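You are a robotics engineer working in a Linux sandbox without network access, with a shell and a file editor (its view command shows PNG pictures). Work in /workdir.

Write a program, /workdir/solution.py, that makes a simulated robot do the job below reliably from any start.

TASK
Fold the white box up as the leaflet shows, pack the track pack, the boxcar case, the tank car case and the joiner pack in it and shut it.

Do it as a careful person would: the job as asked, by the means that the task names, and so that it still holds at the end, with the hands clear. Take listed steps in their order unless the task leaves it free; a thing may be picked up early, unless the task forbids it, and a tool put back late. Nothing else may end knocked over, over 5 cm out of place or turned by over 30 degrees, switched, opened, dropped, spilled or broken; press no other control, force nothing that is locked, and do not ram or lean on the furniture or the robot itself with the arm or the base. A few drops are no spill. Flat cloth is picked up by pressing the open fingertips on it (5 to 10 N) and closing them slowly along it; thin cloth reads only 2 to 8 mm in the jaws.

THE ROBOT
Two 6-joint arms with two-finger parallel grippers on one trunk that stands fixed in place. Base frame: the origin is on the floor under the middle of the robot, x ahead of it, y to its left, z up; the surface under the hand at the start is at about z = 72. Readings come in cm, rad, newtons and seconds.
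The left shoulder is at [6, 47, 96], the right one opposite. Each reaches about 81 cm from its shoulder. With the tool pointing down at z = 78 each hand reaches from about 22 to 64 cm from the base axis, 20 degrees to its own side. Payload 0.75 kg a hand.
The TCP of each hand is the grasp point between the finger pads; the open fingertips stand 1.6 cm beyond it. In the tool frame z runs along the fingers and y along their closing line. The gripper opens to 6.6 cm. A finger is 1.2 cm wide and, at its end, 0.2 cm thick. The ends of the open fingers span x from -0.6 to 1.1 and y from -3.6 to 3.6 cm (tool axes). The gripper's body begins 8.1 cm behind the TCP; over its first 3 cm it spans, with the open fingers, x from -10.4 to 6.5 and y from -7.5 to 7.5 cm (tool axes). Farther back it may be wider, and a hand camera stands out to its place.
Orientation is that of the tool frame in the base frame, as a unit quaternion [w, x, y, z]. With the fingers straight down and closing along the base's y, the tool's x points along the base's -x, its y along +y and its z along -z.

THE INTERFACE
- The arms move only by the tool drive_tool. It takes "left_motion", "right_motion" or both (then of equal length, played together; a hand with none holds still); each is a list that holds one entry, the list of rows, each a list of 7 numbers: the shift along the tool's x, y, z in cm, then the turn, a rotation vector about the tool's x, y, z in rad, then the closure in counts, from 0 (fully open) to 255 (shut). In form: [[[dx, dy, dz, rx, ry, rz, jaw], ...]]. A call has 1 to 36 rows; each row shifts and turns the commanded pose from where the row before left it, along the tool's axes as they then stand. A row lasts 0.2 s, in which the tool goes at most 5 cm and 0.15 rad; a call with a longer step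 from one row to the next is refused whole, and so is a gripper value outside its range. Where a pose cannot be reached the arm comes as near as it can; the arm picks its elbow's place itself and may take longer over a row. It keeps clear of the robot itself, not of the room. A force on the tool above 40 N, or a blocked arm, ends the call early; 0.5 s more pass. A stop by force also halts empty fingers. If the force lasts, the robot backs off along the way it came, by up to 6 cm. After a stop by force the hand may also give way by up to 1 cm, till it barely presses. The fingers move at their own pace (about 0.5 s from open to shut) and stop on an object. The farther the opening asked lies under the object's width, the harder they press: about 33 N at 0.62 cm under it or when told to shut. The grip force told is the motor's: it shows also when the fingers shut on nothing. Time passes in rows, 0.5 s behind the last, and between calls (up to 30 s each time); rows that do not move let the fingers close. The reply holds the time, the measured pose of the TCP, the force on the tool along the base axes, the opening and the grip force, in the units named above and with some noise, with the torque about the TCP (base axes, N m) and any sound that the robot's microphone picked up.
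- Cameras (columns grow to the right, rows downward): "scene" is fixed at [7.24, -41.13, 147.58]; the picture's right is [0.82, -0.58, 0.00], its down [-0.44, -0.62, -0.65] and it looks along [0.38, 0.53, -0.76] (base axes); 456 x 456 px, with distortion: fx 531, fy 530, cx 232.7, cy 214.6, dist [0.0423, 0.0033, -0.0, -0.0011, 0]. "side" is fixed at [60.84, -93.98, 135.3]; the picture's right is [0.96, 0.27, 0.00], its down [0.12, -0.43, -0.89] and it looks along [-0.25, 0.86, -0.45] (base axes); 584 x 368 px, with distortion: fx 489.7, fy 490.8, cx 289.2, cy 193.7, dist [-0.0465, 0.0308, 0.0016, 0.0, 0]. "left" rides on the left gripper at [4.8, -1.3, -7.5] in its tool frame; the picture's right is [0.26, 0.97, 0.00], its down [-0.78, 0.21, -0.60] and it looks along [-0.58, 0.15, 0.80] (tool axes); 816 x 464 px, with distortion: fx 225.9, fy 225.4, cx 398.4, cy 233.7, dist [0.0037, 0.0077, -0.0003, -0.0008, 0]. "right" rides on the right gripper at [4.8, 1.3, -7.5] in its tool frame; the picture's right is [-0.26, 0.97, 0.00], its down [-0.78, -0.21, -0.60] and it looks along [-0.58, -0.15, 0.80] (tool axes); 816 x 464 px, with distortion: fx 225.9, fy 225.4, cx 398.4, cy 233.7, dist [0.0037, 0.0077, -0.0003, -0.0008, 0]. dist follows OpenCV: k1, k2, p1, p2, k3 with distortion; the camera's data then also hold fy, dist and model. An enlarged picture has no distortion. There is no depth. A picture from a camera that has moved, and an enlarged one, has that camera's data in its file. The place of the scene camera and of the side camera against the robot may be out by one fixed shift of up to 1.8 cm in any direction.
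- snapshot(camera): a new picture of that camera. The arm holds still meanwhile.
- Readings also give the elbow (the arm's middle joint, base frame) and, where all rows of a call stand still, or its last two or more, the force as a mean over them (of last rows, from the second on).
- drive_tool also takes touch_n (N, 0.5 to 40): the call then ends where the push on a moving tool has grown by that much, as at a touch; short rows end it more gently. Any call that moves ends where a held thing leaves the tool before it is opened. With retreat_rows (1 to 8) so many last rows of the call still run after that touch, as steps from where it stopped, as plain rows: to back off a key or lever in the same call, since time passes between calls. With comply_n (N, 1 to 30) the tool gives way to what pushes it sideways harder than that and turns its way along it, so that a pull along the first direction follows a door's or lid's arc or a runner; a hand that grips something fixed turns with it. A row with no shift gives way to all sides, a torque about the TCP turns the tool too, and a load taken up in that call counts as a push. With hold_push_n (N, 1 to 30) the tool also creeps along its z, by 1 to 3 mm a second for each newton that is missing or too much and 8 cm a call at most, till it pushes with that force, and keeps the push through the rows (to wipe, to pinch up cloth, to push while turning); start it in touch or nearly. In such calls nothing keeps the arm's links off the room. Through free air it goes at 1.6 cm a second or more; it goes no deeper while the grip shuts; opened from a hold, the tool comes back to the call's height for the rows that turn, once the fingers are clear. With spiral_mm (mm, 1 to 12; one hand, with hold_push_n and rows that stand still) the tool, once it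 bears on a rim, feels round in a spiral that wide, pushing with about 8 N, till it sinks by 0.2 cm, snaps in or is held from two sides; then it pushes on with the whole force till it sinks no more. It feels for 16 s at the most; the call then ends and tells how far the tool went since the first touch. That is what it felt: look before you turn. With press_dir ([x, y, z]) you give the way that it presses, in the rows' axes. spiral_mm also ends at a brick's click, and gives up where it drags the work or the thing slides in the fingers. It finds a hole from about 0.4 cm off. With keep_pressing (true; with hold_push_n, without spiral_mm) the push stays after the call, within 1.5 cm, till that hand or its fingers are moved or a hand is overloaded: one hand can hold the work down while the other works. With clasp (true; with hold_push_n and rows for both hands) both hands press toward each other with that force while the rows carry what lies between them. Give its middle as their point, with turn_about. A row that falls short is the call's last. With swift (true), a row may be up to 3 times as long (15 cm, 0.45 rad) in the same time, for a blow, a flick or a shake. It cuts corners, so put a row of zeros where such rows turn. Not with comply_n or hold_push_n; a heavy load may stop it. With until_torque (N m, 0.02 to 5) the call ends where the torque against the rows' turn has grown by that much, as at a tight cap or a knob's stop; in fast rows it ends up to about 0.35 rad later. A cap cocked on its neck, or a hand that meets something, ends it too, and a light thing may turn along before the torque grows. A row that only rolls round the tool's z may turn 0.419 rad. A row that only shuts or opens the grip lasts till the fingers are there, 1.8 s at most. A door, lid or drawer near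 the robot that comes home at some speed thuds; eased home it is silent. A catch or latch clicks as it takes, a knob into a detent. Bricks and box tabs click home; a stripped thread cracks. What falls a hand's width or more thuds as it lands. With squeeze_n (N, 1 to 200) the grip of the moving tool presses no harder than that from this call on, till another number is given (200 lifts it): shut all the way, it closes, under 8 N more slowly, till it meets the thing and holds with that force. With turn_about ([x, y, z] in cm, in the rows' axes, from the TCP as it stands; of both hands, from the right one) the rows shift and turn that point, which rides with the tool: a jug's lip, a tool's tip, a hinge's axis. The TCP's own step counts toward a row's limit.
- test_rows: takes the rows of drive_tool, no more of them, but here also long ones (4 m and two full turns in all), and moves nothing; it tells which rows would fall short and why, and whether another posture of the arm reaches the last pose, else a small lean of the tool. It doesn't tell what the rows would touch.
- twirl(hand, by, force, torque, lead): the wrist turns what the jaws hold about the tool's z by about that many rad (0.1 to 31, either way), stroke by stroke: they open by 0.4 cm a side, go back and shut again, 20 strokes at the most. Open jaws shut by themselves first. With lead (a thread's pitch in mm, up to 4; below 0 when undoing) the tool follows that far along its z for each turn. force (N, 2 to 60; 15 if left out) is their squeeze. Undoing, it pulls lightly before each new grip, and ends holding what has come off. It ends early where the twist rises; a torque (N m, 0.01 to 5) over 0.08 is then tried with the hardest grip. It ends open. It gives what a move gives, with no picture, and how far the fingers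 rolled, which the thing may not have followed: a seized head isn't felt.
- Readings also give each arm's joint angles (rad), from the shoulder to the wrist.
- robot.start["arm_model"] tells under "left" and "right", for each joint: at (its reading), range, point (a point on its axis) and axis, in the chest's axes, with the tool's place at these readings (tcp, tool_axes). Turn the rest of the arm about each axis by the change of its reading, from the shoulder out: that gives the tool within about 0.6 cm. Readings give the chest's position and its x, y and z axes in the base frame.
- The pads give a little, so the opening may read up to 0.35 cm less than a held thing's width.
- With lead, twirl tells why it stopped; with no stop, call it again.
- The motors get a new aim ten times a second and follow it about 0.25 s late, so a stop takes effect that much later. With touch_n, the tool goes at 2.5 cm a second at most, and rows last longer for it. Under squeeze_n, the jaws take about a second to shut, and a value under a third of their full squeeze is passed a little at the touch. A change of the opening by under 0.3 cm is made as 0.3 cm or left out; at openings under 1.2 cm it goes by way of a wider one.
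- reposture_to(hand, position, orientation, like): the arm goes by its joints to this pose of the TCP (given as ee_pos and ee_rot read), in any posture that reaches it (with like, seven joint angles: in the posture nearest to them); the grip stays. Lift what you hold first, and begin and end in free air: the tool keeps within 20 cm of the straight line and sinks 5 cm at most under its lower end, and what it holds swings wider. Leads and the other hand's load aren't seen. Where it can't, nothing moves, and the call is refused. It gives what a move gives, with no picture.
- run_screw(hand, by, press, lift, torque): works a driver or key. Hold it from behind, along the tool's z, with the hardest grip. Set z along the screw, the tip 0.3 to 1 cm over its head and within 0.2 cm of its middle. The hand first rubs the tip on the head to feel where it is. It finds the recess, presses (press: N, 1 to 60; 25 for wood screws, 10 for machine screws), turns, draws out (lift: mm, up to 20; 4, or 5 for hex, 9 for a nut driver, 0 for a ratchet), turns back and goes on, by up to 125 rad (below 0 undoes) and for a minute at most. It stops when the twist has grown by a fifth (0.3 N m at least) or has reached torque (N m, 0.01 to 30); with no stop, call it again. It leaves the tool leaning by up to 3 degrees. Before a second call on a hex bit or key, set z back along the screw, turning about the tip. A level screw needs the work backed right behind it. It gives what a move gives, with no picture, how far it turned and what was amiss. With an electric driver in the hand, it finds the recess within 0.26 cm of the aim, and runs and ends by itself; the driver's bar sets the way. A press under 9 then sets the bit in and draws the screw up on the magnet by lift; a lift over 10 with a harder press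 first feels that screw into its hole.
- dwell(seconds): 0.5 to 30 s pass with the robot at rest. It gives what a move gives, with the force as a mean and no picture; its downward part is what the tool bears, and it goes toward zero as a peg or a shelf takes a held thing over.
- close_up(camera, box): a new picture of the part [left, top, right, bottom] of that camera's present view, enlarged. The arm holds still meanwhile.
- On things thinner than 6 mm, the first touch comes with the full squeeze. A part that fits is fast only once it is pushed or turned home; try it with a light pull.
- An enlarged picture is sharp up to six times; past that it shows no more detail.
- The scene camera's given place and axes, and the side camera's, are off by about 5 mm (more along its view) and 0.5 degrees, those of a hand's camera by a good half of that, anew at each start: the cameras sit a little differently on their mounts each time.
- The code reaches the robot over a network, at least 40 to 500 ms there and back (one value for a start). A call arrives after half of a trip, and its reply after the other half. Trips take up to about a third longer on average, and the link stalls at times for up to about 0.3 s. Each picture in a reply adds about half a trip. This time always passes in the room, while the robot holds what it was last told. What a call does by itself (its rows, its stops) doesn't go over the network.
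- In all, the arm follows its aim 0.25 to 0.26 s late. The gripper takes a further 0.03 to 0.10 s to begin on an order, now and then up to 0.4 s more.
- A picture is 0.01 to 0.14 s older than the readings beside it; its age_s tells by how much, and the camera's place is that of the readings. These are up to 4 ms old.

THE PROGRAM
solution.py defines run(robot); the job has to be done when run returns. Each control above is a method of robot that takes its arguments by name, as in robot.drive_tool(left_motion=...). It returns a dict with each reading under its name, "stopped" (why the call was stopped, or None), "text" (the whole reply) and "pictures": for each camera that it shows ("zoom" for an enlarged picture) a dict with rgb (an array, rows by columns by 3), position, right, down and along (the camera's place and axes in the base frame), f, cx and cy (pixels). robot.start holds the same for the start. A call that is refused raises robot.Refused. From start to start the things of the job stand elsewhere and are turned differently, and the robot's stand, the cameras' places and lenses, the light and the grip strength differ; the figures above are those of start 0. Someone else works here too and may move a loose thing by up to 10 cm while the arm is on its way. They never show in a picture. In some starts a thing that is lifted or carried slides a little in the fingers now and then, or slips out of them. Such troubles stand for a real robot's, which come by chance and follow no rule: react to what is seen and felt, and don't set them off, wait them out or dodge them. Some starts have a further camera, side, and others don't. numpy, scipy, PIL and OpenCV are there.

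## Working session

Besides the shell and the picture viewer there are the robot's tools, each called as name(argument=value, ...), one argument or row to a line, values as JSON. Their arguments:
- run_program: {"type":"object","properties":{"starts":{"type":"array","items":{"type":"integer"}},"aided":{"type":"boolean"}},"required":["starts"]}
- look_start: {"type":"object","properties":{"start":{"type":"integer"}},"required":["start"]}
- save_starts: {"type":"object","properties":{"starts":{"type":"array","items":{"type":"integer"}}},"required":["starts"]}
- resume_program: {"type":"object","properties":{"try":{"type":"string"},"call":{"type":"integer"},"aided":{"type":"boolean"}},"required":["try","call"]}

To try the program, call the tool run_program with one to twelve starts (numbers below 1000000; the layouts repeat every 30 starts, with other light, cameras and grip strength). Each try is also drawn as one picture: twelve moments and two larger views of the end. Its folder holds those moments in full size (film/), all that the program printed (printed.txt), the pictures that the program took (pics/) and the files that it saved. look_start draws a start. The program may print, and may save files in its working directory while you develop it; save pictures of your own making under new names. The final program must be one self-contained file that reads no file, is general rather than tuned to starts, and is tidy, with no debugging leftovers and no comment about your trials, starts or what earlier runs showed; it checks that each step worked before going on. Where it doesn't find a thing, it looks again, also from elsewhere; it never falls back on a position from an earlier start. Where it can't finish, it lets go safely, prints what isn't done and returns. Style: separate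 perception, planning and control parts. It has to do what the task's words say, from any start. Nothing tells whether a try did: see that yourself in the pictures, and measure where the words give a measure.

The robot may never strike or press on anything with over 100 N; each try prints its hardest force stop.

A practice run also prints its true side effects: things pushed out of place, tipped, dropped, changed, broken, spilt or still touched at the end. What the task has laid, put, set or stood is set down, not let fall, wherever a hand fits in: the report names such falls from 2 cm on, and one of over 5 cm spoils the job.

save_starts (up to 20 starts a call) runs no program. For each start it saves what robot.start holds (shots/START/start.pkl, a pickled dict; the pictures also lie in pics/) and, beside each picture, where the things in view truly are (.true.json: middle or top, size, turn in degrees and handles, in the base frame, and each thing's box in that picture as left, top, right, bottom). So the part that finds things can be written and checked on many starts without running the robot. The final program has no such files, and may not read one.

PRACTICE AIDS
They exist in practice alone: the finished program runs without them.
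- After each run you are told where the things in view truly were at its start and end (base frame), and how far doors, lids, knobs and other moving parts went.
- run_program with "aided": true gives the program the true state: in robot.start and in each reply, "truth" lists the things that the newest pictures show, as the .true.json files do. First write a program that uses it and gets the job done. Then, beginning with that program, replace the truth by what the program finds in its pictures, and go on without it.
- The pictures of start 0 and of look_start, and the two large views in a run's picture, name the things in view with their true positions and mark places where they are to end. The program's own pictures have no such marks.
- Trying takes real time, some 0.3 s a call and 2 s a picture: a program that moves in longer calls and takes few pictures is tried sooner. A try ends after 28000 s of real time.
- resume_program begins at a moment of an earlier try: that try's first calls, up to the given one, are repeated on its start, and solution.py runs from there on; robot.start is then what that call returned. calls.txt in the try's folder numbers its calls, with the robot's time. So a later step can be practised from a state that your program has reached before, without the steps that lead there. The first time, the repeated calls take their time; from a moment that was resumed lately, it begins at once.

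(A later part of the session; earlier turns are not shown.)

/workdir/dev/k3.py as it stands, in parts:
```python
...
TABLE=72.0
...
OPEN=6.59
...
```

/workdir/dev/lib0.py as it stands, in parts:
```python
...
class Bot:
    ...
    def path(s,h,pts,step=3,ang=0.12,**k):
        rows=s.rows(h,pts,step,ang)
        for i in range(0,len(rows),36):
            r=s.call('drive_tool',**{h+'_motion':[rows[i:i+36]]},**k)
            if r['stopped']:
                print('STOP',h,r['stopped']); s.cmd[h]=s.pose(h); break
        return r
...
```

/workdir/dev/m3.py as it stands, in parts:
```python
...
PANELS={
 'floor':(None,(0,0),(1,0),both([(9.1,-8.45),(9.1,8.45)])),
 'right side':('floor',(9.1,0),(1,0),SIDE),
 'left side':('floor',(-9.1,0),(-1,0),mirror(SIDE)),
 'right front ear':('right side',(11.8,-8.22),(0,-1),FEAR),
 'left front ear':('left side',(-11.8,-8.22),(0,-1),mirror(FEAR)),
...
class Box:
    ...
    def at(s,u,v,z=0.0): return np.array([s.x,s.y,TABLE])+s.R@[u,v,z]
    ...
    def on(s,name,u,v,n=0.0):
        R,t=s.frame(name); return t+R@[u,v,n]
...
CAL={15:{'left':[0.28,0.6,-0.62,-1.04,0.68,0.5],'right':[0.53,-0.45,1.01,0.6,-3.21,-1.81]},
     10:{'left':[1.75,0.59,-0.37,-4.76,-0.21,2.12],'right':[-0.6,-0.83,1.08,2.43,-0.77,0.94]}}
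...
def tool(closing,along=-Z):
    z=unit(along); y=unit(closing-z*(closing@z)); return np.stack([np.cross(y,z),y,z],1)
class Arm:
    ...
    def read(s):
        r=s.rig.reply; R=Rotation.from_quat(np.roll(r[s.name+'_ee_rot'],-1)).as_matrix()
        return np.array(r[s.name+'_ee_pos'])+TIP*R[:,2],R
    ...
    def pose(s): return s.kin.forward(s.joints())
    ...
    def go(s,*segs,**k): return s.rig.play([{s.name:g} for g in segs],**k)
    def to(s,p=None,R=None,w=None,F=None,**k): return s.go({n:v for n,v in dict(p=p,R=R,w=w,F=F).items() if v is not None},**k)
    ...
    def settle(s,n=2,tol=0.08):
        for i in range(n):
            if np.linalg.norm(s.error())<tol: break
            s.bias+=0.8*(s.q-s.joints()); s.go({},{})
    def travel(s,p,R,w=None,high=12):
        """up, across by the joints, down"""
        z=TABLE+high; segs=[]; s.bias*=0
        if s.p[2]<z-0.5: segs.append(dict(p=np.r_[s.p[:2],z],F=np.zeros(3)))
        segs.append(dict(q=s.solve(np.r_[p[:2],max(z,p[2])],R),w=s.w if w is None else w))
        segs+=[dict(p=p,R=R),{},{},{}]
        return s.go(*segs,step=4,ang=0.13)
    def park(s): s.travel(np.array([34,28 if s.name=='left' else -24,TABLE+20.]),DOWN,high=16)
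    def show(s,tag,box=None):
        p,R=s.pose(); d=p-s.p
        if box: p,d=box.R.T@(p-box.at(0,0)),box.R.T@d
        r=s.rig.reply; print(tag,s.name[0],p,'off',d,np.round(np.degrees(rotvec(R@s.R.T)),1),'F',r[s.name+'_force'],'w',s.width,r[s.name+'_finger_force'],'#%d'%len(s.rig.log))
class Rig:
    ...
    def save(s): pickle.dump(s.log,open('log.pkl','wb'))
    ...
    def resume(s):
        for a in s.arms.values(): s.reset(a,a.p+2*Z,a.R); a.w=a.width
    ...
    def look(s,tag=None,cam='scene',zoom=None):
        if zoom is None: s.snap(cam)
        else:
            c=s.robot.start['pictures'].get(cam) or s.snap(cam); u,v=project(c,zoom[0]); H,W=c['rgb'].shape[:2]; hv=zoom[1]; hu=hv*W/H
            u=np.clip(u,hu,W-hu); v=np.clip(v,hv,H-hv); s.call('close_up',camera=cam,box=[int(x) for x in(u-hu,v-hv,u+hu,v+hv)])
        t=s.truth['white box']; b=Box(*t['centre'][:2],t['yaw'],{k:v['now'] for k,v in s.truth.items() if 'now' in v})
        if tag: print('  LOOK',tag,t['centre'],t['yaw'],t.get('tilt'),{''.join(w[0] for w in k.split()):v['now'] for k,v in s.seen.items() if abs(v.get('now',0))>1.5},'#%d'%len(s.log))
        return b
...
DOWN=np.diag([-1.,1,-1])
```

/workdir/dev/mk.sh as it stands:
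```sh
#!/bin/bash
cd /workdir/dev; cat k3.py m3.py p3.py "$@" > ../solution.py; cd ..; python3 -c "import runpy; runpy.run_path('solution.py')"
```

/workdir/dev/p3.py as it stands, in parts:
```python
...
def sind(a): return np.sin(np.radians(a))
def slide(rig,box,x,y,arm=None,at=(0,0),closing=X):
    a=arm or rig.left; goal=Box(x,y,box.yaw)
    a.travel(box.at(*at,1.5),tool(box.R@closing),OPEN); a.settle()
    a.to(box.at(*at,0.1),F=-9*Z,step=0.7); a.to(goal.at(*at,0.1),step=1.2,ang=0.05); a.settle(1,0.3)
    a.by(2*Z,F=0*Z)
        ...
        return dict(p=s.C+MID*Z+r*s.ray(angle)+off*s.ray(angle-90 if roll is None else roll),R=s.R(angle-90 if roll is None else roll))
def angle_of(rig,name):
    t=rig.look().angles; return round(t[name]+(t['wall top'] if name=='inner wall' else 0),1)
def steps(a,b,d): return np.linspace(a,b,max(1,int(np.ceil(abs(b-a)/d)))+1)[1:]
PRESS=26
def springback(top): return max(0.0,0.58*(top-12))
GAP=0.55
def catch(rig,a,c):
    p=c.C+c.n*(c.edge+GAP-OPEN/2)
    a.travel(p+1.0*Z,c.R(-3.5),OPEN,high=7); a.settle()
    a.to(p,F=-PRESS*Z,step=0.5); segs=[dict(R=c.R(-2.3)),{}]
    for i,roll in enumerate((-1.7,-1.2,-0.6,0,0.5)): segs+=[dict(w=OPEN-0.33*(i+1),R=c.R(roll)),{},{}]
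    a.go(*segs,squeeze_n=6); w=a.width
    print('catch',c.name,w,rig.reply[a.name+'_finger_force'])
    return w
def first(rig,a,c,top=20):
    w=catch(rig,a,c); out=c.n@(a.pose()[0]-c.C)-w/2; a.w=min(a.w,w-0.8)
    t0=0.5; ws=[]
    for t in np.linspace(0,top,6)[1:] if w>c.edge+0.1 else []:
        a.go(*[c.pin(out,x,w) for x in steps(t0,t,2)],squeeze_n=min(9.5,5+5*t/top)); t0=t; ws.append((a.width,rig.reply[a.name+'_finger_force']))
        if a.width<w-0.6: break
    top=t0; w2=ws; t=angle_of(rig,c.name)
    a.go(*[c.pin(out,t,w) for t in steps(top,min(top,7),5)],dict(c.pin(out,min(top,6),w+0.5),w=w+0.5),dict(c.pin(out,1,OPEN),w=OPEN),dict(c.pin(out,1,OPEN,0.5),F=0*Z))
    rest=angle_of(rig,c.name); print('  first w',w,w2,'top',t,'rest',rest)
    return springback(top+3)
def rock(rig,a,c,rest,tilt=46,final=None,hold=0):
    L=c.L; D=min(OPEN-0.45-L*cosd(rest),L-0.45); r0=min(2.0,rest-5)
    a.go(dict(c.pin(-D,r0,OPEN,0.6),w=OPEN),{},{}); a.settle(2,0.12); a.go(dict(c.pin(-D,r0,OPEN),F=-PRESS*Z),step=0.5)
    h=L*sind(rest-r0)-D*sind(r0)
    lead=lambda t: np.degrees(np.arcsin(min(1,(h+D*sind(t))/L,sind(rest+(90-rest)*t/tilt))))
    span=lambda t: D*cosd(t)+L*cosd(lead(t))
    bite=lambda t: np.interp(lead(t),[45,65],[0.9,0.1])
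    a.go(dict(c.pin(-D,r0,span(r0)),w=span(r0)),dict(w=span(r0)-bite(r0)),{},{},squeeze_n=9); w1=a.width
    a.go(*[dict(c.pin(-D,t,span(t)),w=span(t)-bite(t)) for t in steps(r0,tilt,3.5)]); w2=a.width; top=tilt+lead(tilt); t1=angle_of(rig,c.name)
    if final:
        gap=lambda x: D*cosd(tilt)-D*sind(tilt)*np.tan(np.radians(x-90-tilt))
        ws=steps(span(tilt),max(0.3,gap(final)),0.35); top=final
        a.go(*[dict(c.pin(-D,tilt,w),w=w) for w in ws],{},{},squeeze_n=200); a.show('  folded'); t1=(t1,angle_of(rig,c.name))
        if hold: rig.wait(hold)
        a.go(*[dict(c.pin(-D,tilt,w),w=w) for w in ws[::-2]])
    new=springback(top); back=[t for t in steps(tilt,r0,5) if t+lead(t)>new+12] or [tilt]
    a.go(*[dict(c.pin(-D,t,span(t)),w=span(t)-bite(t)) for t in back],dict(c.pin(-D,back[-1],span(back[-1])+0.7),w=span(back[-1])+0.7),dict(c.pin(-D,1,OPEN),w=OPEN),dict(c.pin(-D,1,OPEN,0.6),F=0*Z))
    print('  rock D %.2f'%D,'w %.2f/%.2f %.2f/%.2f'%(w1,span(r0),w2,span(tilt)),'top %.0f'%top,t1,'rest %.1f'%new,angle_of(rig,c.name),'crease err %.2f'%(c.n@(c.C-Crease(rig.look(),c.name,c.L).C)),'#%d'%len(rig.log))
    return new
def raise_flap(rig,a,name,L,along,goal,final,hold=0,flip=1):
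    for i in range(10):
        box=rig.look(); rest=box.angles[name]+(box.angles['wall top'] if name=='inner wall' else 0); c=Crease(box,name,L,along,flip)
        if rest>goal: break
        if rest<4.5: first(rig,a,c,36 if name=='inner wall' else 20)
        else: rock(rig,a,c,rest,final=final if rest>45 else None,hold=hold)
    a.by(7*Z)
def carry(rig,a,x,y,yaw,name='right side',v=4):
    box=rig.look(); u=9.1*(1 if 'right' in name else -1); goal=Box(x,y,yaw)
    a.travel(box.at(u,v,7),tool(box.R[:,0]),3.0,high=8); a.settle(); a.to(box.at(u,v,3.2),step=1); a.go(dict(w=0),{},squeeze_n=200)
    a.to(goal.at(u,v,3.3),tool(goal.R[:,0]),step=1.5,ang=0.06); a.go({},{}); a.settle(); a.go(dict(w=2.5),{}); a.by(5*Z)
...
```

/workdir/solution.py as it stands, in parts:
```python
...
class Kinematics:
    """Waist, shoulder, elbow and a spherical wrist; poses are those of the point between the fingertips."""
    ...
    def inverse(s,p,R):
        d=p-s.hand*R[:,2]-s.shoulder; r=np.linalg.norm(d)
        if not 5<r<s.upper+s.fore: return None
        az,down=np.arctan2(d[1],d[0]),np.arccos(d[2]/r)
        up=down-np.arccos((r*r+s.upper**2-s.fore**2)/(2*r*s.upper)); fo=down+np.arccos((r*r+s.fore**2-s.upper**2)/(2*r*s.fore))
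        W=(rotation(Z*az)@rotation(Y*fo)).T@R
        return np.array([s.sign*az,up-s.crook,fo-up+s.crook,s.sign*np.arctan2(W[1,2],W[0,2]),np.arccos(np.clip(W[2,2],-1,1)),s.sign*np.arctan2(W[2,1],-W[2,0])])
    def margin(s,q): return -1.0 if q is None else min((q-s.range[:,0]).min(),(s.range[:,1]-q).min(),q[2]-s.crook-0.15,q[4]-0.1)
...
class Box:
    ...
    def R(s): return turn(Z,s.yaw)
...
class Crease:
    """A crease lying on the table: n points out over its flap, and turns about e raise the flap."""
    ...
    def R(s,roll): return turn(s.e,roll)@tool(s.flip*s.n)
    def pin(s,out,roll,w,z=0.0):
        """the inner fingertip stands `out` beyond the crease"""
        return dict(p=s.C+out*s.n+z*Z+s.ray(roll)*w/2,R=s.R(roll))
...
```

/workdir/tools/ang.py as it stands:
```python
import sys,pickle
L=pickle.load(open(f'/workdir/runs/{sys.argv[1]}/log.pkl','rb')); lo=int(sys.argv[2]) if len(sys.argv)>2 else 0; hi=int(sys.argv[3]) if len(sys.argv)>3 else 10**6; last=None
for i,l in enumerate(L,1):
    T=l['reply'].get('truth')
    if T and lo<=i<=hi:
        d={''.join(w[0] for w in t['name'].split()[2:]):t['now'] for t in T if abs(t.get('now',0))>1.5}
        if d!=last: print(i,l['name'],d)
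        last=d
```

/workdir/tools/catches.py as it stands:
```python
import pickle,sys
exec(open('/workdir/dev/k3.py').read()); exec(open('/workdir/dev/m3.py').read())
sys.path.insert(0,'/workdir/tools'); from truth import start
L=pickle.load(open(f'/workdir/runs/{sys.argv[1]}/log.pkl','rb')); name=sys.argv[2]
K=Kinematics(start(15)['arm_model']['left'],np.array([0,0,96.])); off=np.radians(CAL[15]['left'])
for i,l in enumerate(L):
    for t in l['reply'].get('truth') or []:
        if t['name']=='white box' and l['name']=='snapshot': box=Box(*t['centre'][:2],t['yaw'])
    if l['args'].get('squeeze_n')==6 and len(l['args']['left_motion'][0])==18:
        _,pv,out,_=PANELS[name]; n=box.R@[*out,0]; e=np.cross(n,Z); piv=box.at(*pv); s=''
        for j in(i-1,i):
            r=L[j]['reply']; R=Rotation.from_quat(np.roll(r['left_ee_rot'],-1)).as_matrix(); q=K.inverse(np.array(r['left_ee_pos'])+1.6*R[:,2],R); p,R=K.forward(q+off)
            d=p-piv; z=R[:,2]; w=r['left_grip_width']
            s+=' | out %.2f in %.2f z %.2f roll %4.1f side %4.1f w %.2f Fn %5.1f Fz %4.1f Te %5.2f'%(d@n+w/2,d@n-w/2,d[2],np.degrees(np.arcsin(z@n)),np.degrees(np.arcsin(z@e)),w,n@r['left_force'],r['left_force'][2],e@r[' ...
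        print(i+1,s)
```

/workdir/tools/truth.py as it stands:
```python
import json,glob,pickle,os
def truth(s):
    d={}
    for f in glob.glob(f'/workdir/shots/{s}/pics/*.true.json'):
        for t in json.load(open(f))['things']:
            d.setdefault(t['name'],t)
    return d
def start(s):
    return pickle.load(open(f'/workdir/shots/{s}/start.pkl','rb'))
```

View /workdir/runs/046_start15/film.png

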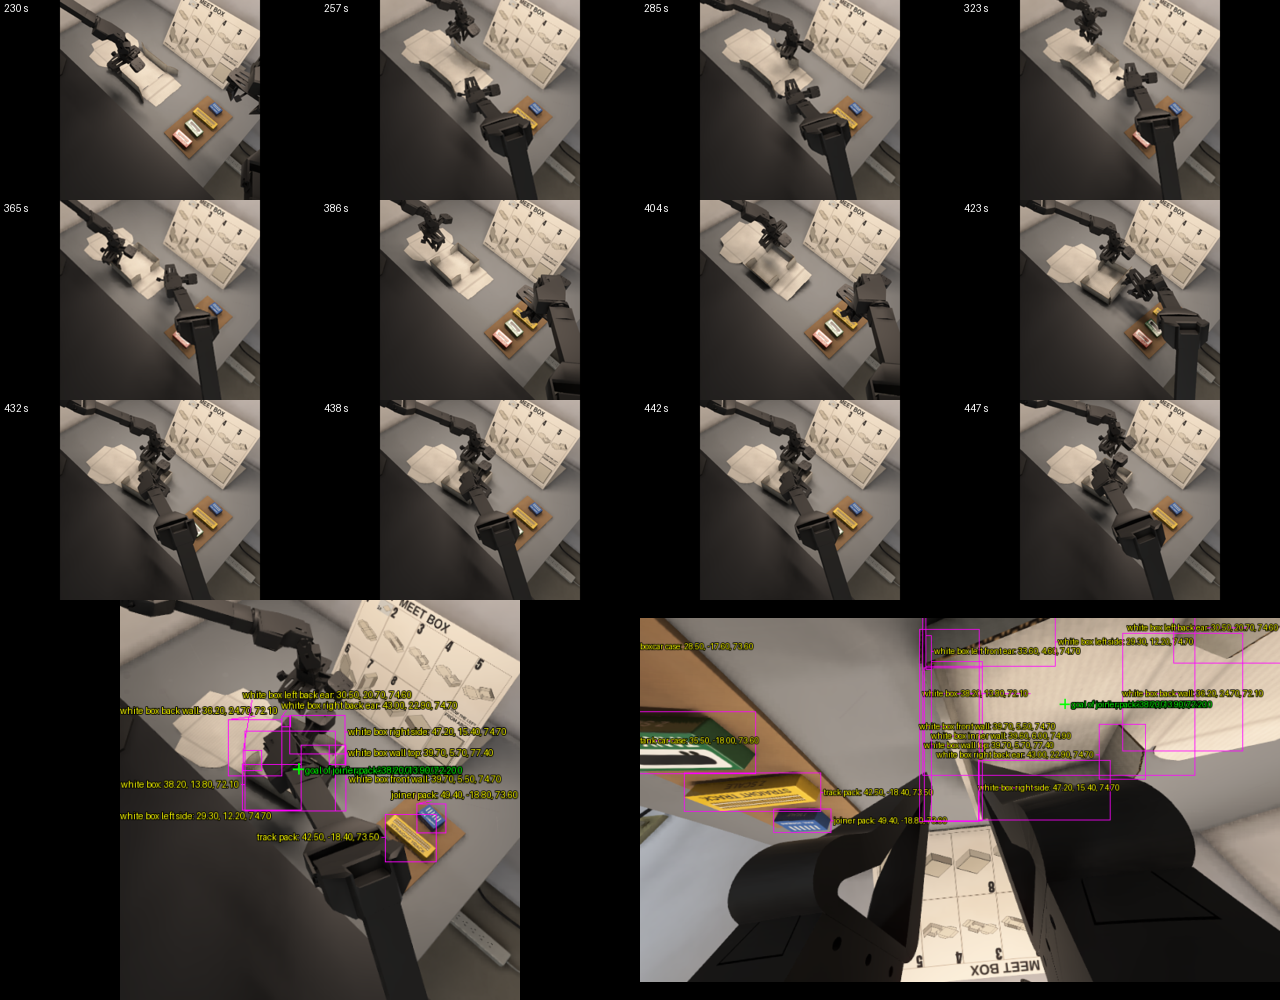

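```bash
cd /workdir; cat > dev/a13.py <<'E'
import sys,runpy; globals().update(runpy.run_path('/workdir/solution.py'))
sys.path.insert(0,'/workdir/tools'); from truth import start
st=start(15); K=Kinematics(st['arm_model']['left'],np.array([0,0,96.])); print(np.degrees(K.range).T,K.upper,K.fore,K.hand)
for name,L in(('left lid wing',4.65),('right lid wing',4.65),('lid flap',4.6)):
  print(name,' x=38 41 44 47 50 for yaw -30 | -15 | 0 | 15 | 30')
  for y in(14,18,24,30):
    out=[]
    for yaw in(-30,-15,0,15,30):
        for x in(38,41,44,47,50):
            best=-9
            for flip in(1,-1):
                c=Crease(Box(x,y,yaw),name,L,0,flip)
                m=min(K.margin(K.inverse(**c.pin(-D,t,w))) for D,t,w in((0.5,-3,6),(1,46,5.8),(3,46,1),(3,25,5)))
                best=max(best,m)
            out.append('%3d'%(100*best))
        out.append('|')
    print('  y',y,*out)
E
python3 dev/a13.py; python3 - <<'E'
import sys; sys.path.insert(0,'/workdir/tools')
from truth import truth
import numpy as np
for n in range(30):
    T=truth(n); b=T['packing board']; c=np.array(b['centre'][:2]); a=np.radians(b['yaw']); R=np.array([[np.cos(a),-np.sin(a)],[np.sin(a),np.cos(a)]])
    P=np.array([c+R@[sx*7.5,sy*14] for sx in(1,-1) for sy in(1,-1)]); top=P[np.argsort(-P[:,1])[:2]]
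    w=T['white box']; print(n,'box',w['centre'][:2],w['yaw'],'board top corners',np.round(top).tolist(),'leaflet',T.get('swap meet box leaflet',{}).get('centre'))
E
```

```text
[[-175. -104.    2. -175. -105. -175.]
 [ 175.   70.  178.  175.  126.  175.]] 30.584944008449654 29.996263100593044 21.575319772158842
left lid wing  x=38 41 44 47 50 for yaw -30 | -15 | 0 | 15 | 30
  y 14  10  -1 -100 -100 -100 |  19  20  10  -2 -100 |   8  14  21  21  11 |   5  10  15  21  27 |  13  16  19  23  28 |
  y 18  14   3 -14 -100 -100 |  17  22  13   1 -20 |   4  11  18  22  13 |  -1   4  10  16  22 |   4   7  12  16  22 |
  y 24  18   8  -5 -100 -100 |  17  24  15   4 -13 |   1   9  16  23  14 |  -7  -2   4  11  18 |  -4  -3   2   8  14 |
  y 30  20  10  -2 -100 -100 |  21  24  15   4 -12 |   4  11  18  22  13 |  -6  -4   3  10  17 |   6  -3  -4   2   9 |
right lid wing  x=38 41 44 47 50 for yaw -30 | -15 | 0 | 15 | 30
  y 14  11 -13 -100 -100 -100 |  -6  -7  -3 -100 -100 |   3   5   9  15  12 |  16  15  15  17  21 |  29  28  28  29  30 |
  y 18  16   0 -100 -100 -100 |   3  10  14  -4 -100 |  -1   0   5  11  15 |  13  10  10  11  15 |  26  24  23  23  24 |
  y 24  22   8 -100 -100 -100 |   6  12  18   1 -100 |  -8  -8  -8  -8  -8 |   9   4   2   3   8 |  23  19  16  15  16 |
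  y 30  24  12 -12 -100 -100 |  13  18  18   2 -100 |  -1   0   5  11  15 |   0  -1  -5  -2   4 |  21  15  10   8   8 |
lid flap  x=38 41 44 47 50 for yaw -30 | -15 | 0 | 15 | 30
  y 14  37  32  22   9 -100 |  43  38  33  27  19 |  36  43  39  33  27 |  15  22  28  35  33 |  -5   1   9  16  22 |
  y 18  41  33  23   9 -100 |  46  41  36  30  24 |  37  44  42  37  31 |  16  23  30  36  37 |  -4   1   9  16  22 |
  y 24  40  32  21   8 -100 |  49  45  40  35  27 |  41  48  45  40  35 |  21  27  33  40  40 |   0   5  12  19  25 |
  y 30  37  28  17   2 -100 |  47  47  40  32  22 |  47  52  47  43  37 |  29  34  40  46  43 |   8  13  19  25  30 |
0 box [40.9, 17.2] -7.0 board top corners [[31.0, -5.0], [59.0, -8.0]] leaflet None
1 box [41.6, 10.6] 13.0 board top corners [[45.0, -8.0], [20.0, -21.0]] leaflet None
2 box [40.1, 28.5] 29.0 board top corners [[32.0, 3.0], [59.0, -4.0]] leaflet None
3 box [47.4, 24.8] -11.0 board top corners [[31.0, 5.0], [59.0, 1.0]] leaflet None
4 box [47.0, 20.9] 16.0 board top corners [[56.0, -3.0], [28.0, -6.0]] leaflet None
5 box [33.8, 22.3] -21.0 board top corners [[51.0, 5.0], [25.0, -7.0]] leaflet None
6 box [32.6, 26.6] 33.0 board top corners [[50.0, 6.0], [59.0, -5.0]] leaflet None
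7 box [42.2, 20.7] -16.0 board top corners [[30.0, -8.0], [58.0, -11.0]] leaflet None
8 box [41.2, 6.9] -11.0 board top corners [[38.0, -6.0], [65.0, -15.0]] leaflet None
9 box [39.1, 21.7] -8.0 board top corners [[29.0, -3.0], [57.0, -5.0]] leaflet None
10 box [36.0, 9.5] 1.0 board top corners [[35.0, -14.0], [63.0, -16.0]] leaflet None
11 box [37.3, 34.9] 32.0 board top corners [[50.0, 10.0], [25.0, -2.0]] leaflet [67.1, 40.5, 85.3]
12 box [43.6, 21.5] -7.0 board top corners [[42.0, 1.0], [57.0, 0.0]] leaflet None
13 box [48.8, 28.7] -4.0 board top corners [[42.0, 3.0], [67.0, -8.0]] leaflet NoneTraceback (most recent call last):
  File "<stdin>", line 5, in <module>
KeyError: 'packing board'
```

```bash
cd /workdir
cat > dev/e30.py <<'E'
def run(robot):
    rig=Rig(robot,CAL[15]); a,b=rig.left,rig.right
    try:
        rig.resume(); b.park(); box=rig.look('start')
        for N in(10,22):
            a.travel(box.at(0,-8.2,6.5),tool(box.R[:,0]),0.0,high=7); a.settle(); a.to(box.at(0,-8.2,5.3),F=-N*Z,step=0.5); a.go({},{}); a.show('press',box); rig.look('pressed')
            a.go(dict(F=0*Z),dict(p=a.p+2*Z)); rig.look('released')
        carry(rig,a,43,16,5); rig.look('carried')
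        raise_flap(rig,a,'lid flap',4.6,0,35,None,0,flip=1); rig.look('tuck')
        raise_flap(rig,a,'right lid wing',4.65,0,90,165,8,flip=1); rig.look('right wing')
        raise_flap(rig,a,'left lid wing',4.65,0,90,165,8,flip=-1); rig.look('left wing')
    except Trouble as e: print(e)
    finally: rig.save()
E
python3 - <<'E'
s=open('/workdir/dev/p3.py').read()
s=s.replace("""        if rest>goal: break
""","""        if rest>goal: break
        def room(f):
            c.flip=f; return a.room([c.pin(-D,t,w) for D,t,w in((0.5,-3,6),(1,46,5.8),(3,46,1))])
        c.flip=max((1,-1),key=room)
""")
s=s.replace("def angle_of(rig,name):\n    t=rig.look().angles","def angle_of(rig,name):\n    t=see(rig,name).angles")
s=s.replace("box=rig.look(); rest=box.angles[name]+","box=see(rig,name); rest=box.angles[name]+")
s=s.replace("def angle_of(","""def see(rig,name):
    box=rig.look()
    if name not in rig.seen: box=rig.look(zoom=(box.on(name,*PANELS[name][1]),25))
    if name not in rig.seen: box=rig.look(cam='left')
    if name not in rig.seen: print('UNSEEN',name)
    return box
def angle_of(""")
open('/workdir/dev/p3.py','w').write(s)
E
dev/mk.sh e30.py; python3 tools/mock.py 15 "{'right side':{'now':90},'white box':{'centre':[43,16,72.1],'yaw':5}}" | tail -3
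```

```text
  first w 4.94 [(4.14, 0.0)] top 0.0 rest 0.0
  LOOK left wing [43, 16, 72.1] 5 0 {'rs': 90} #489
mock time 379.29999999999956
```

resume_program(
  try="046_start15",
  call=266,
  aided=true,
)

```text
start 15: the program ran to its end; ended at 851 s after 291 calls; force stops 3, the hardest at 40 N; side effects: none; picture: runs/047_start15/film.png
truly, at the start (base frame, cm): white box middle [36.1, 13.2, 72.1], turned 12.0 degrees; track pack middle [42.5, -18.4, 73.5], turned -91.0 degrees; white box inside top [36.1, 13.4, 72.2], turned 12.0 degrees; boxcar case middle [28.5, -17.6, 73.6], turned -90.0 degrees; tank car case middle [35.5, -18.0, 73.6], turned -97.0 degrees; joiner pack middle [49.4, -18.8, 73.6], turned -99.0 degrees; packing board middle [39.0, -18.2, 72.3], turned -93.0 degrees; white box front wall middle [38.4, 2.4, 72.1], turned to -0.0 degrees (shut 90.0, open 0.0); white box left side middle [24.6, 10.9, 72.1], turned to -0.0 degrees (shut 90.0, open 0.0); white box wall top middle [38.9, -0.4, 72.1], turned to -0.0 degrees (shut 90.0, open 0.0); white box left front ear middle [26.9, 0.0, 72.1], turned to -0.0 degrees (shut 90.0, open 0.0); white box back wall middle [33.8, 24.1, 72.1], turned to -0.0 degrees (shut 90.0, open 0.0); white box right side middle [47.6, 15.6, 72.1], turned to -0.0 degrees (shut 90.0, open 0.0); white box inner wall middle [39.5, -3.1, 72.1], turned to 0.0 degrees (shut 90.0, open 0.0); white box left back ear middle [22.4, 21.6, 72.1], turned to 0.0 degrees (shut 90.0, open 0.0); white box right front ear middle [49.8, 4.7, 72.1], turned to -0.0 degrees (shut 90.0, open 0.0)
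truly, at the end (base frame, cm): white box middle [43.4, 14.0, 72.1], turned 8.0 degrees; track pack middle [42.5, -18.4, 73.5], turned -91.0 degrees; white box inside top [43.4, 14.1, 72.2], turned 8.0 degrees; boxcar case middle [28.5, -17.6, 73.6], turned -90.0 degrees; tank car case middle [35.5, -18.0, 73.6], turned -97.0 degrees; joiner pack middle [49.4, -18.8, 73.6], turned -99.0 degrees; white box left lid wing middle [31.9, 34.7, 74.1], turned to 97.6 degrees (shut 90.0, open 0.0); white box lid middle [40.3, 35.6, 72.1], turned to 0.0 degrees (shut 90.0, open 0.0); white box lid flap middle [39.0, 45.0, 73.8], turned to 49.9 degrees (shut 90.0, open 0.0); white box left back ear middle [36.0, 21.2, 74.7], turned to 90.6 degrees (shut 90.0, open 0.0); white box back wall middle [41.8, 25.0, 72.1], turned to -0.0 degrees (shut 90.0, open 0.0); white box right lid wing middle [48.6, 37.1, 74.1], turned to 100.5 degrees (shut 90.0, open 0.0); white box right back ear middle [48.6, 22.9, 74.7], turned to 93.0 degrees (shut 90.0, open 0.0); packing board middle [39.0, -18.2, 72.3], turned -93.0 degrees; white box left side middle [34.4, 12.7, 74.7], turned to 90.0 degrees (shut 90.0, open 0.0); white box right side middle [52.5, 15.3, 74.7], turned to 89.0 degrees (shut 90.0, open 0.0)
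truly, parts that move: white box front wall turns from 90 (shut) to 0 (open) degrees: -0 at the start, -0 to 90.5 on the way, 51.2 at the end; white box left side turns from 90 (shut) to 0 (open) degrees: -0 at the start, -0 to 90.5 on the way, 90 at the end; white box wall top turns from 90 (shut) to 0 (open) degrees: -0 at the start, -0.2 to 101.8 on the way, 53.3 at the end; white box left front ear turns from 90 (shut) to 0 (open) degrees: -0 at the start, -0 to 92.7 on the way, 89.6 at the end; white box back wall turns from 90 (shut) to 0 (open) degrees: -0 at the start, -2.5 to 3.3 on the way, -0 at the end; white box right side turns from 90 (shut) to 0 (open) degrees: -0 at the start, -0 to 91.5 on the way, 89 at the end; white box inner wall turns from 90 (shut) to 0 (open) degrees: 0 at the start, 0 to 106.6 on the way, 59.2 at the end; white box left back ear turns from 90 (shut) to 0 (open) degrees: 0 at the start, 0 to 91.9 on the way, 90.6 at the end
tool passed its limit at 40 N (the readings are from after the stop); the #91
  rock D 2.13 w 5.68/6.21 3.88/4.38 top 97 29.6 rest 49.2 29.6 crease err 1.23 #96
  rock D 2.14 w 5.87/6.22 3.58/4.36 top 97 103.2 rest 49.5 50.7 crease err -0.21 #107
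  LOOK tuck [43.5, 14.7, 72.1] 6.0 0 {'lf': 50.7, 'lbe': 90.8, 'rbe': 93.2, 'rs': 89.1, 'ls': 90.3} #110
catch right lid wing 5.98 6.8
  first w 5.98 [(5.95, 6.2), (5.92, 4.6), (4.86, 0.0)] top 0.3 rest 0.4
catch right lid wing 5.88 6.8
  first w 5.88 [(5.86, 5.8), (5.83, 5.5), (5.78, 7.9), (5.74, 6.8), (5.69, 7.8)] top 28.9 rest 10.2
  rock D 1.56 w 6.32/6.16 4.98/5.40 top 68 68.6 rest 32.4 29.2 crease err 1.54 #147
  rock D 2.08 w 6.35/6.22 3.53/4.45 top 96 109.7 rest 48.6 56.3 crease err -0.11 #157
  folded l [45.11 37.68 72.32] off [-0.05 -0.27 -0.06] [ 0.2 -0.4 -0.4] F [-5.2, -2.0, 36.3] w 0.82 0.0 #166
  rock D 3.56 w 5.78/6.27 2.21/2.47 top 165 (146.5, 169.0) rest 88.7 100.8 crease err -0.41 #172
  LOOK right wing [43.2, 14.5, 72.1] 8.0 0 {'rlw': 100.8, 'lf': 50.5, 'rbe': 93.1, 'lbe': 90.7, 'rs': 89.1, 'ls': 90.2} #175
catch left lid wing 5.02 0.1
  first w 5.02 [(4.25, 0.4)] top 0.3 rest 0.4
catch left lid wing 5.23 6.6
  first w 5.23 [(5.23, 6.7), (5.21, 6.1), (4.55, 0.1)] top 0.1 rest 0.3
catch left lid wing 4.91 0.1
STOP stopped in row 3 (left hand): the force on the tool passed its limit at 40 N (the readings are from after the stop); the #207
  first w 4.91 [(4.24, 0.0)] top 0.3 rest 0.5
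STOP stopped in row 1 (left hand): the force on the tool passed its limit at 40 N (the readings are from after the stop); the #214
catch left lid wing 6.56 0.1
  first w 6.56 [(5.1, 0.1)] top 0.5 rest 0.5
catch left lid wing 4.98 0.1
  first w 4.98 [(4.28, 0.0)] top 0.3 rest 0.7
catch left lid wing 5.36 5.8
  first w 5.36 [(5.35, 5.6), (5.33, 5.0), (5.3, 8.3), (4.42, 0.0)] top 3.3 rest 3.3
catch left lid wing 5.39 6.6
  first w 5.39 [(5.38, 6.0), (5.36, 5.4), (5.32, 8.1), (5.28, 7.2), (5.24, 8.4)] top 27.6 rest 9.9
  rock D 1.56 w 6.10/6.16 5.08/5.41 top 68 70.0 rest 32.2 33.2 crease err 0.01 #265
  rock D 2.25 w 5.39/6.23 3.40/4.02 top 104 105.1 rest 53.4 53.1 crease err -0.17 #274
  folded l [34.84 36.18 72.32] off [-0.02  0.32 -0.04] [ 0.1  0.1 -1.1] F [-9.9, 2.6, 29.3] w 0.95 0.0 #283
  rock D 3.35 w 5.69/6.27 1.94/2.33 top 165 (144.6, 164.5) rest 88.7 97.6 crease err -0.38 #289
  LOOK left wing [43.4, 14.0, 72.1] 8.0 0 {'llw': 97.6, 'lf': 49.9, 'lbe': 90.6, 'rlw': 100.5, 'rbe': 93.0, 'ls': 90.0, 'rs': 89.0} #291
```

```bash
cd /workdir; head -32 runs/047_start15/printed.txt | cut -c1-200; python3 tools/ang.py 047_start15 | grep -n "'fw'" | awk 'NR<=14' | cut -c1-150 | sed "s/'[lr][fb]e': [0-9.]*,\? \?//g"
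```

```text
  LOOK start [38.2, 13.8, 72.1] 10.0 0 {'rs': 89.8, 'rbe': 93.6, 'rfe': 89.6, 'wt': 73.3, 'iw': 105.3, 'fw': 89.6, 'lbe': 91.1, 'ls': 90.5, 'lfe': 89.6} #5
press l [-0.14 -8.19  5.32] off [-0.14  0.01  0.02] [-0.1 -0.1  0.1] F [4.1, -5.3, 15.0] w 0.0 24.8 #10
  LOOK pressed [38.2, 13.8, 72.4] 10.0 2 {'wt': 74.0, 'iw': 104.5, 'fw': 89.6, 'lfe': 89.6, 'rfe': 89.6, 'ls': 90.5, 'rs': 89.8, 'rbe': 93.6, 'lbe': 91.1, 'bw': -2.5} #11
  LOOK released [38.2, 13.8, 72.1] 10.0 0 {'wt': 73.6, 'iw': 104.9, 'fw': 89.6, 'rfe': 89.6, 'lfe': 89.6, 'rs': 89.8, 'ls': 90.5, 'rbe': 93.6, 'lbe': 91.1} #13
press l [-0.91 -6.65  2.22] off [-0.91  1.55 -3.08] [ 3.3  2.6 -0. ] F [-0.8, 0.8, 2.4] w 0.0 24.5 #17
  LOOK pressed [38.2, 13.6, 72.1] 10.0 0 {'iw': 104.9, 'wt': 73.6, 'fw': 89.6, 'lfe': 89.6, 'rfe': 89.6, 'ls': 90.5, 'rs': 89.8, 'lbe': 91.1, 'rbe': 93.6} #18
  LOOK released [38.2, 13.6, 72.1] 10.0 0 {'wt': 73.6, 'iw': 104.9, 'fw': 89.6, 'lfe': 89.6, 'rfe': 89.6, 'ls': 90.5, 'rs': 89.8, 'rbe': 93.6, 'lbe': 91.1} #20
  LOOK carried [43.2, 15.8, 72.1] 5.0 0 {'rs': 89.1, 'rbe': 93.6, 'rfe': 88.5, 'iw': 59.2, 'lbe': 91.1, 'fw': 51.2, 'wt': 53.3, 'ls': 90.5} #33
UNSEEN lid flap
catch lid flap 5.72 6.4
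  first w 5.72 [(5.71, 6.8), (5.68, 5.5), (4.94, 0.1)] top 0.6 rest 0.6
catch lid flap 5.45 5.7
  first w 5.45 [(5.44, 5.1), (5.42, 5.0), (4.87, 0.1), (4.78, 0.0)] top 1.1 rest 1.1
catch lid flap 5.42 6.2
  first w 5.42 [(5.41, 6.3), (5.39, 5.4), (5.35, 8.6), (5.3, 7.6), (4.51, 0.1)] top 4.8 rest 4.8
  rock D 1.56 w 5.90/6.14 5.12/5.42 top 65 63.9 rest 31.0 29.3 crease err 0.08 #85
STOP stopped in row 2 (left hand): the force on the tool passed its limit at 40 N (the readings are from after the stop); the #91
  rock D 2.13 w 5.68/6.21 3.88/4.38 top 97 29.6 rest 49.2 29.6 crease err 1.23 #96
  rock D 2.14 w 5.87/6.22 3.58/4.36 top 97 103.2 rest 49.5 50.7 crease err -0.21 #107
  LOOK tuck [43.5, 14.7, 72.1] 6.0 0 {'lf': 50.7, 'lbe': 90.8, 'rbe': 93.2, 'rs': 89.1, 'ls': 90.3} #110
catch right lid wing 5.98 6.8
  first w 5.98 [(5.95, 6.2), (5.92, 4.6), (4.86, 0.0)] top 0.3 rest 0.4
catch right lid wing 5.88 6.8
  first w 5.88 [(5.86, 5.8), (5.83, 5.5), (5.78, 7.9), (5.74, 6.8), (5.69, 7.8)] top 28.9 rest 10.2
  rock D 1.56 w 6.32/6.16 4.98/5.40 top 68 68.6 rest 32.4 29.2 crease err 1.54 #147
  rock D 2.08 w 6.35/6.22 3.53/4.45 top 96 109.7 rest 48.6 56.3 crease err -0.11 #157
  folded l [45.11 37.68 72.32] off [-0.05 -0.27 -0.06] [ 0.2 -0.4 -0.4] F [-5.2, -2.0, 36.3] w 0.82 0.0 #166
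  rock D 3.56 w 5.78/6.27 2.21/2.47 top 165 (146.5, 169.0) rest 88.7 100.8 crease err -0.41 #172
  LOOK right wing [43.2, 14.5, 72.1] 8.0 0 {'rlw': 100.8, 'lf': 50.5, 'rbe': 93.1, 'lbe': 90.7, 'rs': 89.1, 'ls': 90.2} #175
catch left lid wing 5.02 0.1
  first w 5.02 [(4.25, 0.4)] top 0.3 rest 0.4
catch left lid wing 5.23 6.6
1:1 reposture_to {'wt': 73.3, 'iw': 105.3, 'fw': 89.6, 'rs': 89.8, 'ls': 90.5, }
2:9 drive_tool {'wt': 74.0, 'iw': 104.6, 'fw': 89.6, 'ls': 90.5, 'rs': 89.8, 'bw': -2.5}
3:10 drive_tool {'wt': 74.0, 'iw': 104.5, 'fw': 89.6, 'ls': 90.5, 'rs': 89.8, 'bw': -2.5}
4:12 drive_tool {'wt': 73.6, 'iw': 104.9, 'fw': 89.6, 'rs': 89.8, 'ls': 90.5, }
5:22 drive_tool {'rs': 89.8, 'wt': 73.6, 'iw': 104.9, 'fw': 89.6, 'ls': 90.5}
6:26 drive_tool {'rs': 89.8, 'iw': 104.9, 'wt': 73.5, 'fw': 89.6, 'ls': 90.5}
7:27 drive_tool {'rs': 89.4, 'iw': 104.9, 'wt': 73.5, 'fw': 89.6, 'ls': 90.5}
8:28 drive_tool {'rs': 89.3, 'iw': 104.8, 'wt': 73.5, 'fw': 89.6, 'ls': 90.5}
9:29 drive_tool {'rs': 89.2, 'iw': 104.8, 'wt': 73.5, 'fw': 89.6, 'ls': 90.5}
10:30 drive_tool {'rs': 89.1, 'iw': 59.2, 'fw': 51.3, 'wt': 53.3, 'ls': 90.5}
11:31 drive_tool {'rs': 89.1, 'iw': 59.2, 'fw': 51.2, 'wt': 53.3, 'ls': 90.5}
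```

```bash
cd /workdir; sed -i 's/==18:/in(17,18):/' tools/catches.py; python3 tools/catches.py 047_start15 'lid flap' | head -3;  python3 tools/catches.py 047_start15 'right lid wing' | sed -n 4,5p; python3 tools/catches.py 047_start15 'left lid wing' | tail -7
```

```text
41  | out 5.18 in -1.31 z -0.04 roll -3.4 side -0.8 w 6.49 Fn  -0.6 Fz 24.5 Te  0.76 | out 4.64 in -1.08 z -0.05 roll  0.5 side -1.0 w 5.72 Fn  -0.2 Fz 22.4 Te -0.70
53  | out 5.27 in -1.33 z -0.06 roll -3.3 side -1.2 w 6.60 Fn   1.1 Fz 26.9 Te  0.88 | out 4.56 in -0.89 z -0.08 roll  0.8 side -1.2 w 5.45 Fn   1.6 Fz 30.5 Te -0.98
66  | out 5.22 in -1.34 z -0.08 roll -3.4 side -1.2 w 6.56 Fn  -0.4 Fz 33.1 Te  1.09 | out 4.65 in -0.77 z -0.09 roll  0.5 side -1.8 w 5.42 Fn   0.6 Fz 32.0 Te -0.94
116  | out 4.57 in -1.78 z -0.11 roll -4.4 side -0.6 w 6.35 Fn -13.5 Fz 34.3 Te  0.94 | out 4.52 in -1.46 z -0.17 roll -0.6 side -0.6 w 5.98 Fn   3.5 Fz 19.3 Te -0.91
128  | out 4.84 in -1.59 z -0.07 roll -4.2 side -0.4 w 6.43 Fn  -9.9 Fz 31.0 Te  0.94 | out 4.63 in -1.25 z -0.11 roll -0.3 side -0.4 w 5.88 Fn   4.3 Fz 19.7 Te -0.91
182  | out 5.48 in -1.11 z 0.04 roll -3.1 side  0.4 w 6.59 Fn   3.4 Fz 15.1 Te  0.47 | out 4.36 in -0.66 z 0.07 roll  0.7 side  0.2 w 5.02 Fn   2.0 Fz 11.0 Te -0.09
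192  | out 5.56 in -1.04 z 0.01 roll -3.0 side  0.3 w 6.60 Fn   0.7 Fz 27.4 Te  1.16 | out 4.52 in -0.71 z 0.02 roll  0.9 side  0.0 w 5.23 Fn   3.9 Fz 17.8 Te -0.56
204  | out 5.57 in -1.03 z -0.00 roll -2.6 side  0.6 w 6.60 Fn   7.0 Fz 33.6 Te  1.27 | out 3.95 in -0.96 z 0.00 roll  0.6 side -0.3 w 4.91 Fn   5.0 Fz 22.2 Te -0.60
214  | out 5.63 in -0.97 z 0.02 roll -2.8 side  0.8 w 6.60 Fn   5.4 Fz 38.2 Te  1.40 | out 5.65 in -0.91 z 0.03 roll -2.7 side  0.8 w 6.56 Fn  -0.4 Fz  1.9 Te  0.18
224  | out 5.60 in -1.00 z -0.03 roll -2.6 side  0.8 w 6.60 Fn   3.7 Fz 38.7 Te  1.35 | out 4.27 in -0.71 z 0.00 roll  0.5 side  0.3 w 4.98 Fn   2.7 Fz 21.5 Te -0.58
234  | out 5.52 in -1.08 z 0.01 roll -2.9 side  0.5 w 6.60 Fn   5.1 Fz 34.6 Te  1.20 | out 4.46 in -0.90 z -0.01 roll  0.3 side  0.1 w 5.36 Fn   9.5 Fz 30.3 Te -0.79
246  | out 5.58 in -1.02 z -0.02 roll -2.6 side  0.9 w 6.60 Fn   2.5 Fz 34.0 Te  1.17 | out 4.57 in -0.82 z 0.05 roll  1.0 side  0.4 w 5.39 Fn   6.8 Fz 27.7 Te -0.68
```

```bash
cd /workdir
python3 - <<'E'
s=open('dev/p3.py').read()
a=s.index("GAP=0.55"); b=s.index("def rock(")
s=s[:a]+'''GAP=0.55
def stance(a,c):
    p,R=a.pose(); d=c.n@(p-c.C)
    return d-a.width/2,d+a.width/2,np.degrees(np.arcsin(R[:,2]@c.n))
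def catch(rig,a,c,lean=-1.3):
    p=c.C+c.n*(c.L+GAP-OPEN/2); roll=-3.0
    a.travel(p+0.8*Z,c.R(roll),OPEN,high=min(7,a.p[2]-TABLE) if np.linalg.norm(a.p-p)<2.5 else 7); a.settle()
    for i in range(3):
        a.to(p,F=-PRESS*Z,step=0.5); gap=stance(a,c)[1]-c.L
        if abs(gap-GAP)<0.25 or i==2: break
        p=p+c.n*(GAP-gap); a.go(dict(F=0*Z),dict(p=p+0.5*Z),{})
    roll=lean; a.go(dict(R=c.R(roll)),{}); r1=stance(a,c)[2]
    if abs(r1-lean)>0.25: roll+=1.3*(lean-r1); a.go(dict(R=c.R(roll)),{})
    r2=stance(a,c)[2]; Te=c.e@rig.reply[a.name+'_torque']; segs=[dict(w=c.L-0.4),{}]
    for k in range(1,7): segs+=[dict(R=c.R(roll+0.3*k),p=p-c.n*gap/2*min(1,k/4)),{}]
    a.go(*segs,squeeze_n=6); w=a.width
    print('catch',c.name,'lands',i+1,'gap %.2f roll %.1f %.1f Te %.2f'%(gap,r1,r2,Te),'end',np.array(stance(a,c)),'w',w,rig.reply[a.name+'_finger_force'],'Fz',rig.reply[a.name+'_force'][2])
    return w,roll+1.8
def first(rig,a,c,top=20):
    w,t0=catch(rig,a,c); out=c.n@(a.p-c.C)-w/2; ws=[]
    for t,S in((2.5,6),(5,9),(8,11),(13,12),(20,12)) if w>c.L+0.05 else []:
        if t>top: break
        a.go(*[c.pin(out,x,w) for x in steps(t0,t,1.5)],squeeze_n=S); t0=t; ws.append((a.width,rig.reply[a.name+'_finger_force']))
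        if a.width<c.L-0.2: break
    top=t0; t=angle_of(rig,c.name); w=max(a.width,c.L)
    a.go(*[c.pin(out,t,w) for t in steps(top,min(top,7),5)],dict(c.pin(out,min(top,6),w+0.5),w=w+0.5),dict(c.pin(out,1,OPEN),w=OPEN),dict(c.pin(out,1,OPEN,0.5),F=0*Z))
    rest=angle_of(rig,c.name); print('  ==> top',t,'rest',rest,ws)
    return t
'''+s[b:]
s=s.replace("PRESS=26","PRESS=23")
s=s.replace("""        def room(f):
            c.flip=f; return a.room([c.pin(-D,t,w) for D,t,w in((0.5,-3,6),(1,46,5.8),(3,46,1))])
        c.flip=max((1,-1),key=room)
""","        orient(a,c)\n")
s=s.replace("def raise_flap(","""def orient(a,c):
    def room(f):
        c.flip=f; return a.room([c.pin(-D,t,w) for D,t,w in((0.5,-3,6),(1,46,5.8),(3,46,1))])
    c.flip=max((1,-1),key=room)
def raise_flap(""")
open('dev/p3.py','w').write(s)
E
cat > dev/e31.py <<'E'
def run(robot):
    rig=Rig(robot,CAL[15]); a,b=rig.left,rig.right
    try:
        b.park(); slide(rig,rig.look(),42,19)
        for name,L in(('right side',5.25),('left side',5.25),('lid flap',4.6),('right lid wing',4.65),('left lid wing',4.65)):
            for top in(8,8,20):
                c=Crease(see(rig,name),name,L,0); orient(a,c); first(rig,a,c,top)
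    except Trouble as e: print(e)
    finally: rig.save()
E
dev/mk.sh e31.py; python3 tools/mock.py 15 "{'white box':{'centre':[42,19,72.1],'yaw':12}}" | tail -4
```

```text
UNSEEN left lid wing
UNSEEN left lid wing
  ==> top 0.0 rest 0.0 []
mock time 280.4
```

```bash
cd /workdir; python3 - <<'E'
s=open('dev/p3.py').read()
s=s.replace("def slide(rig,box,x,y,arm=None,at=(0,0),closing=X):\n    a=arm or rig.left; goal=Box(x,y,box.yaw)","def slide(rig,box,x,y,yaw,arm=None,at=(0,5),closing=X):\n    a=arm or rig.left; goal=Box(x,y,yaw)")
s=s.replace("a.to(goal.at(*at,0.1),step=1.2,ang=0.05)","a.to(goal.at(*at,0.1),tool(goal.R@closing),step=1.2,ang=0.05)")
open('dev/p3.py','w').write(s)
E
sed -i 's/slide(rig,rig.look(),42,19)/slide(rig,rig.look(),42,19,0); rig.look("slid")/' dev/e31.py; dev/mk.sh e31.py; python3 tools/mock.py 15 "{'white box':{'centre':[42,19,72.1],'yaw':0}}" | tail -1
```

```text
mock time 279.3
```

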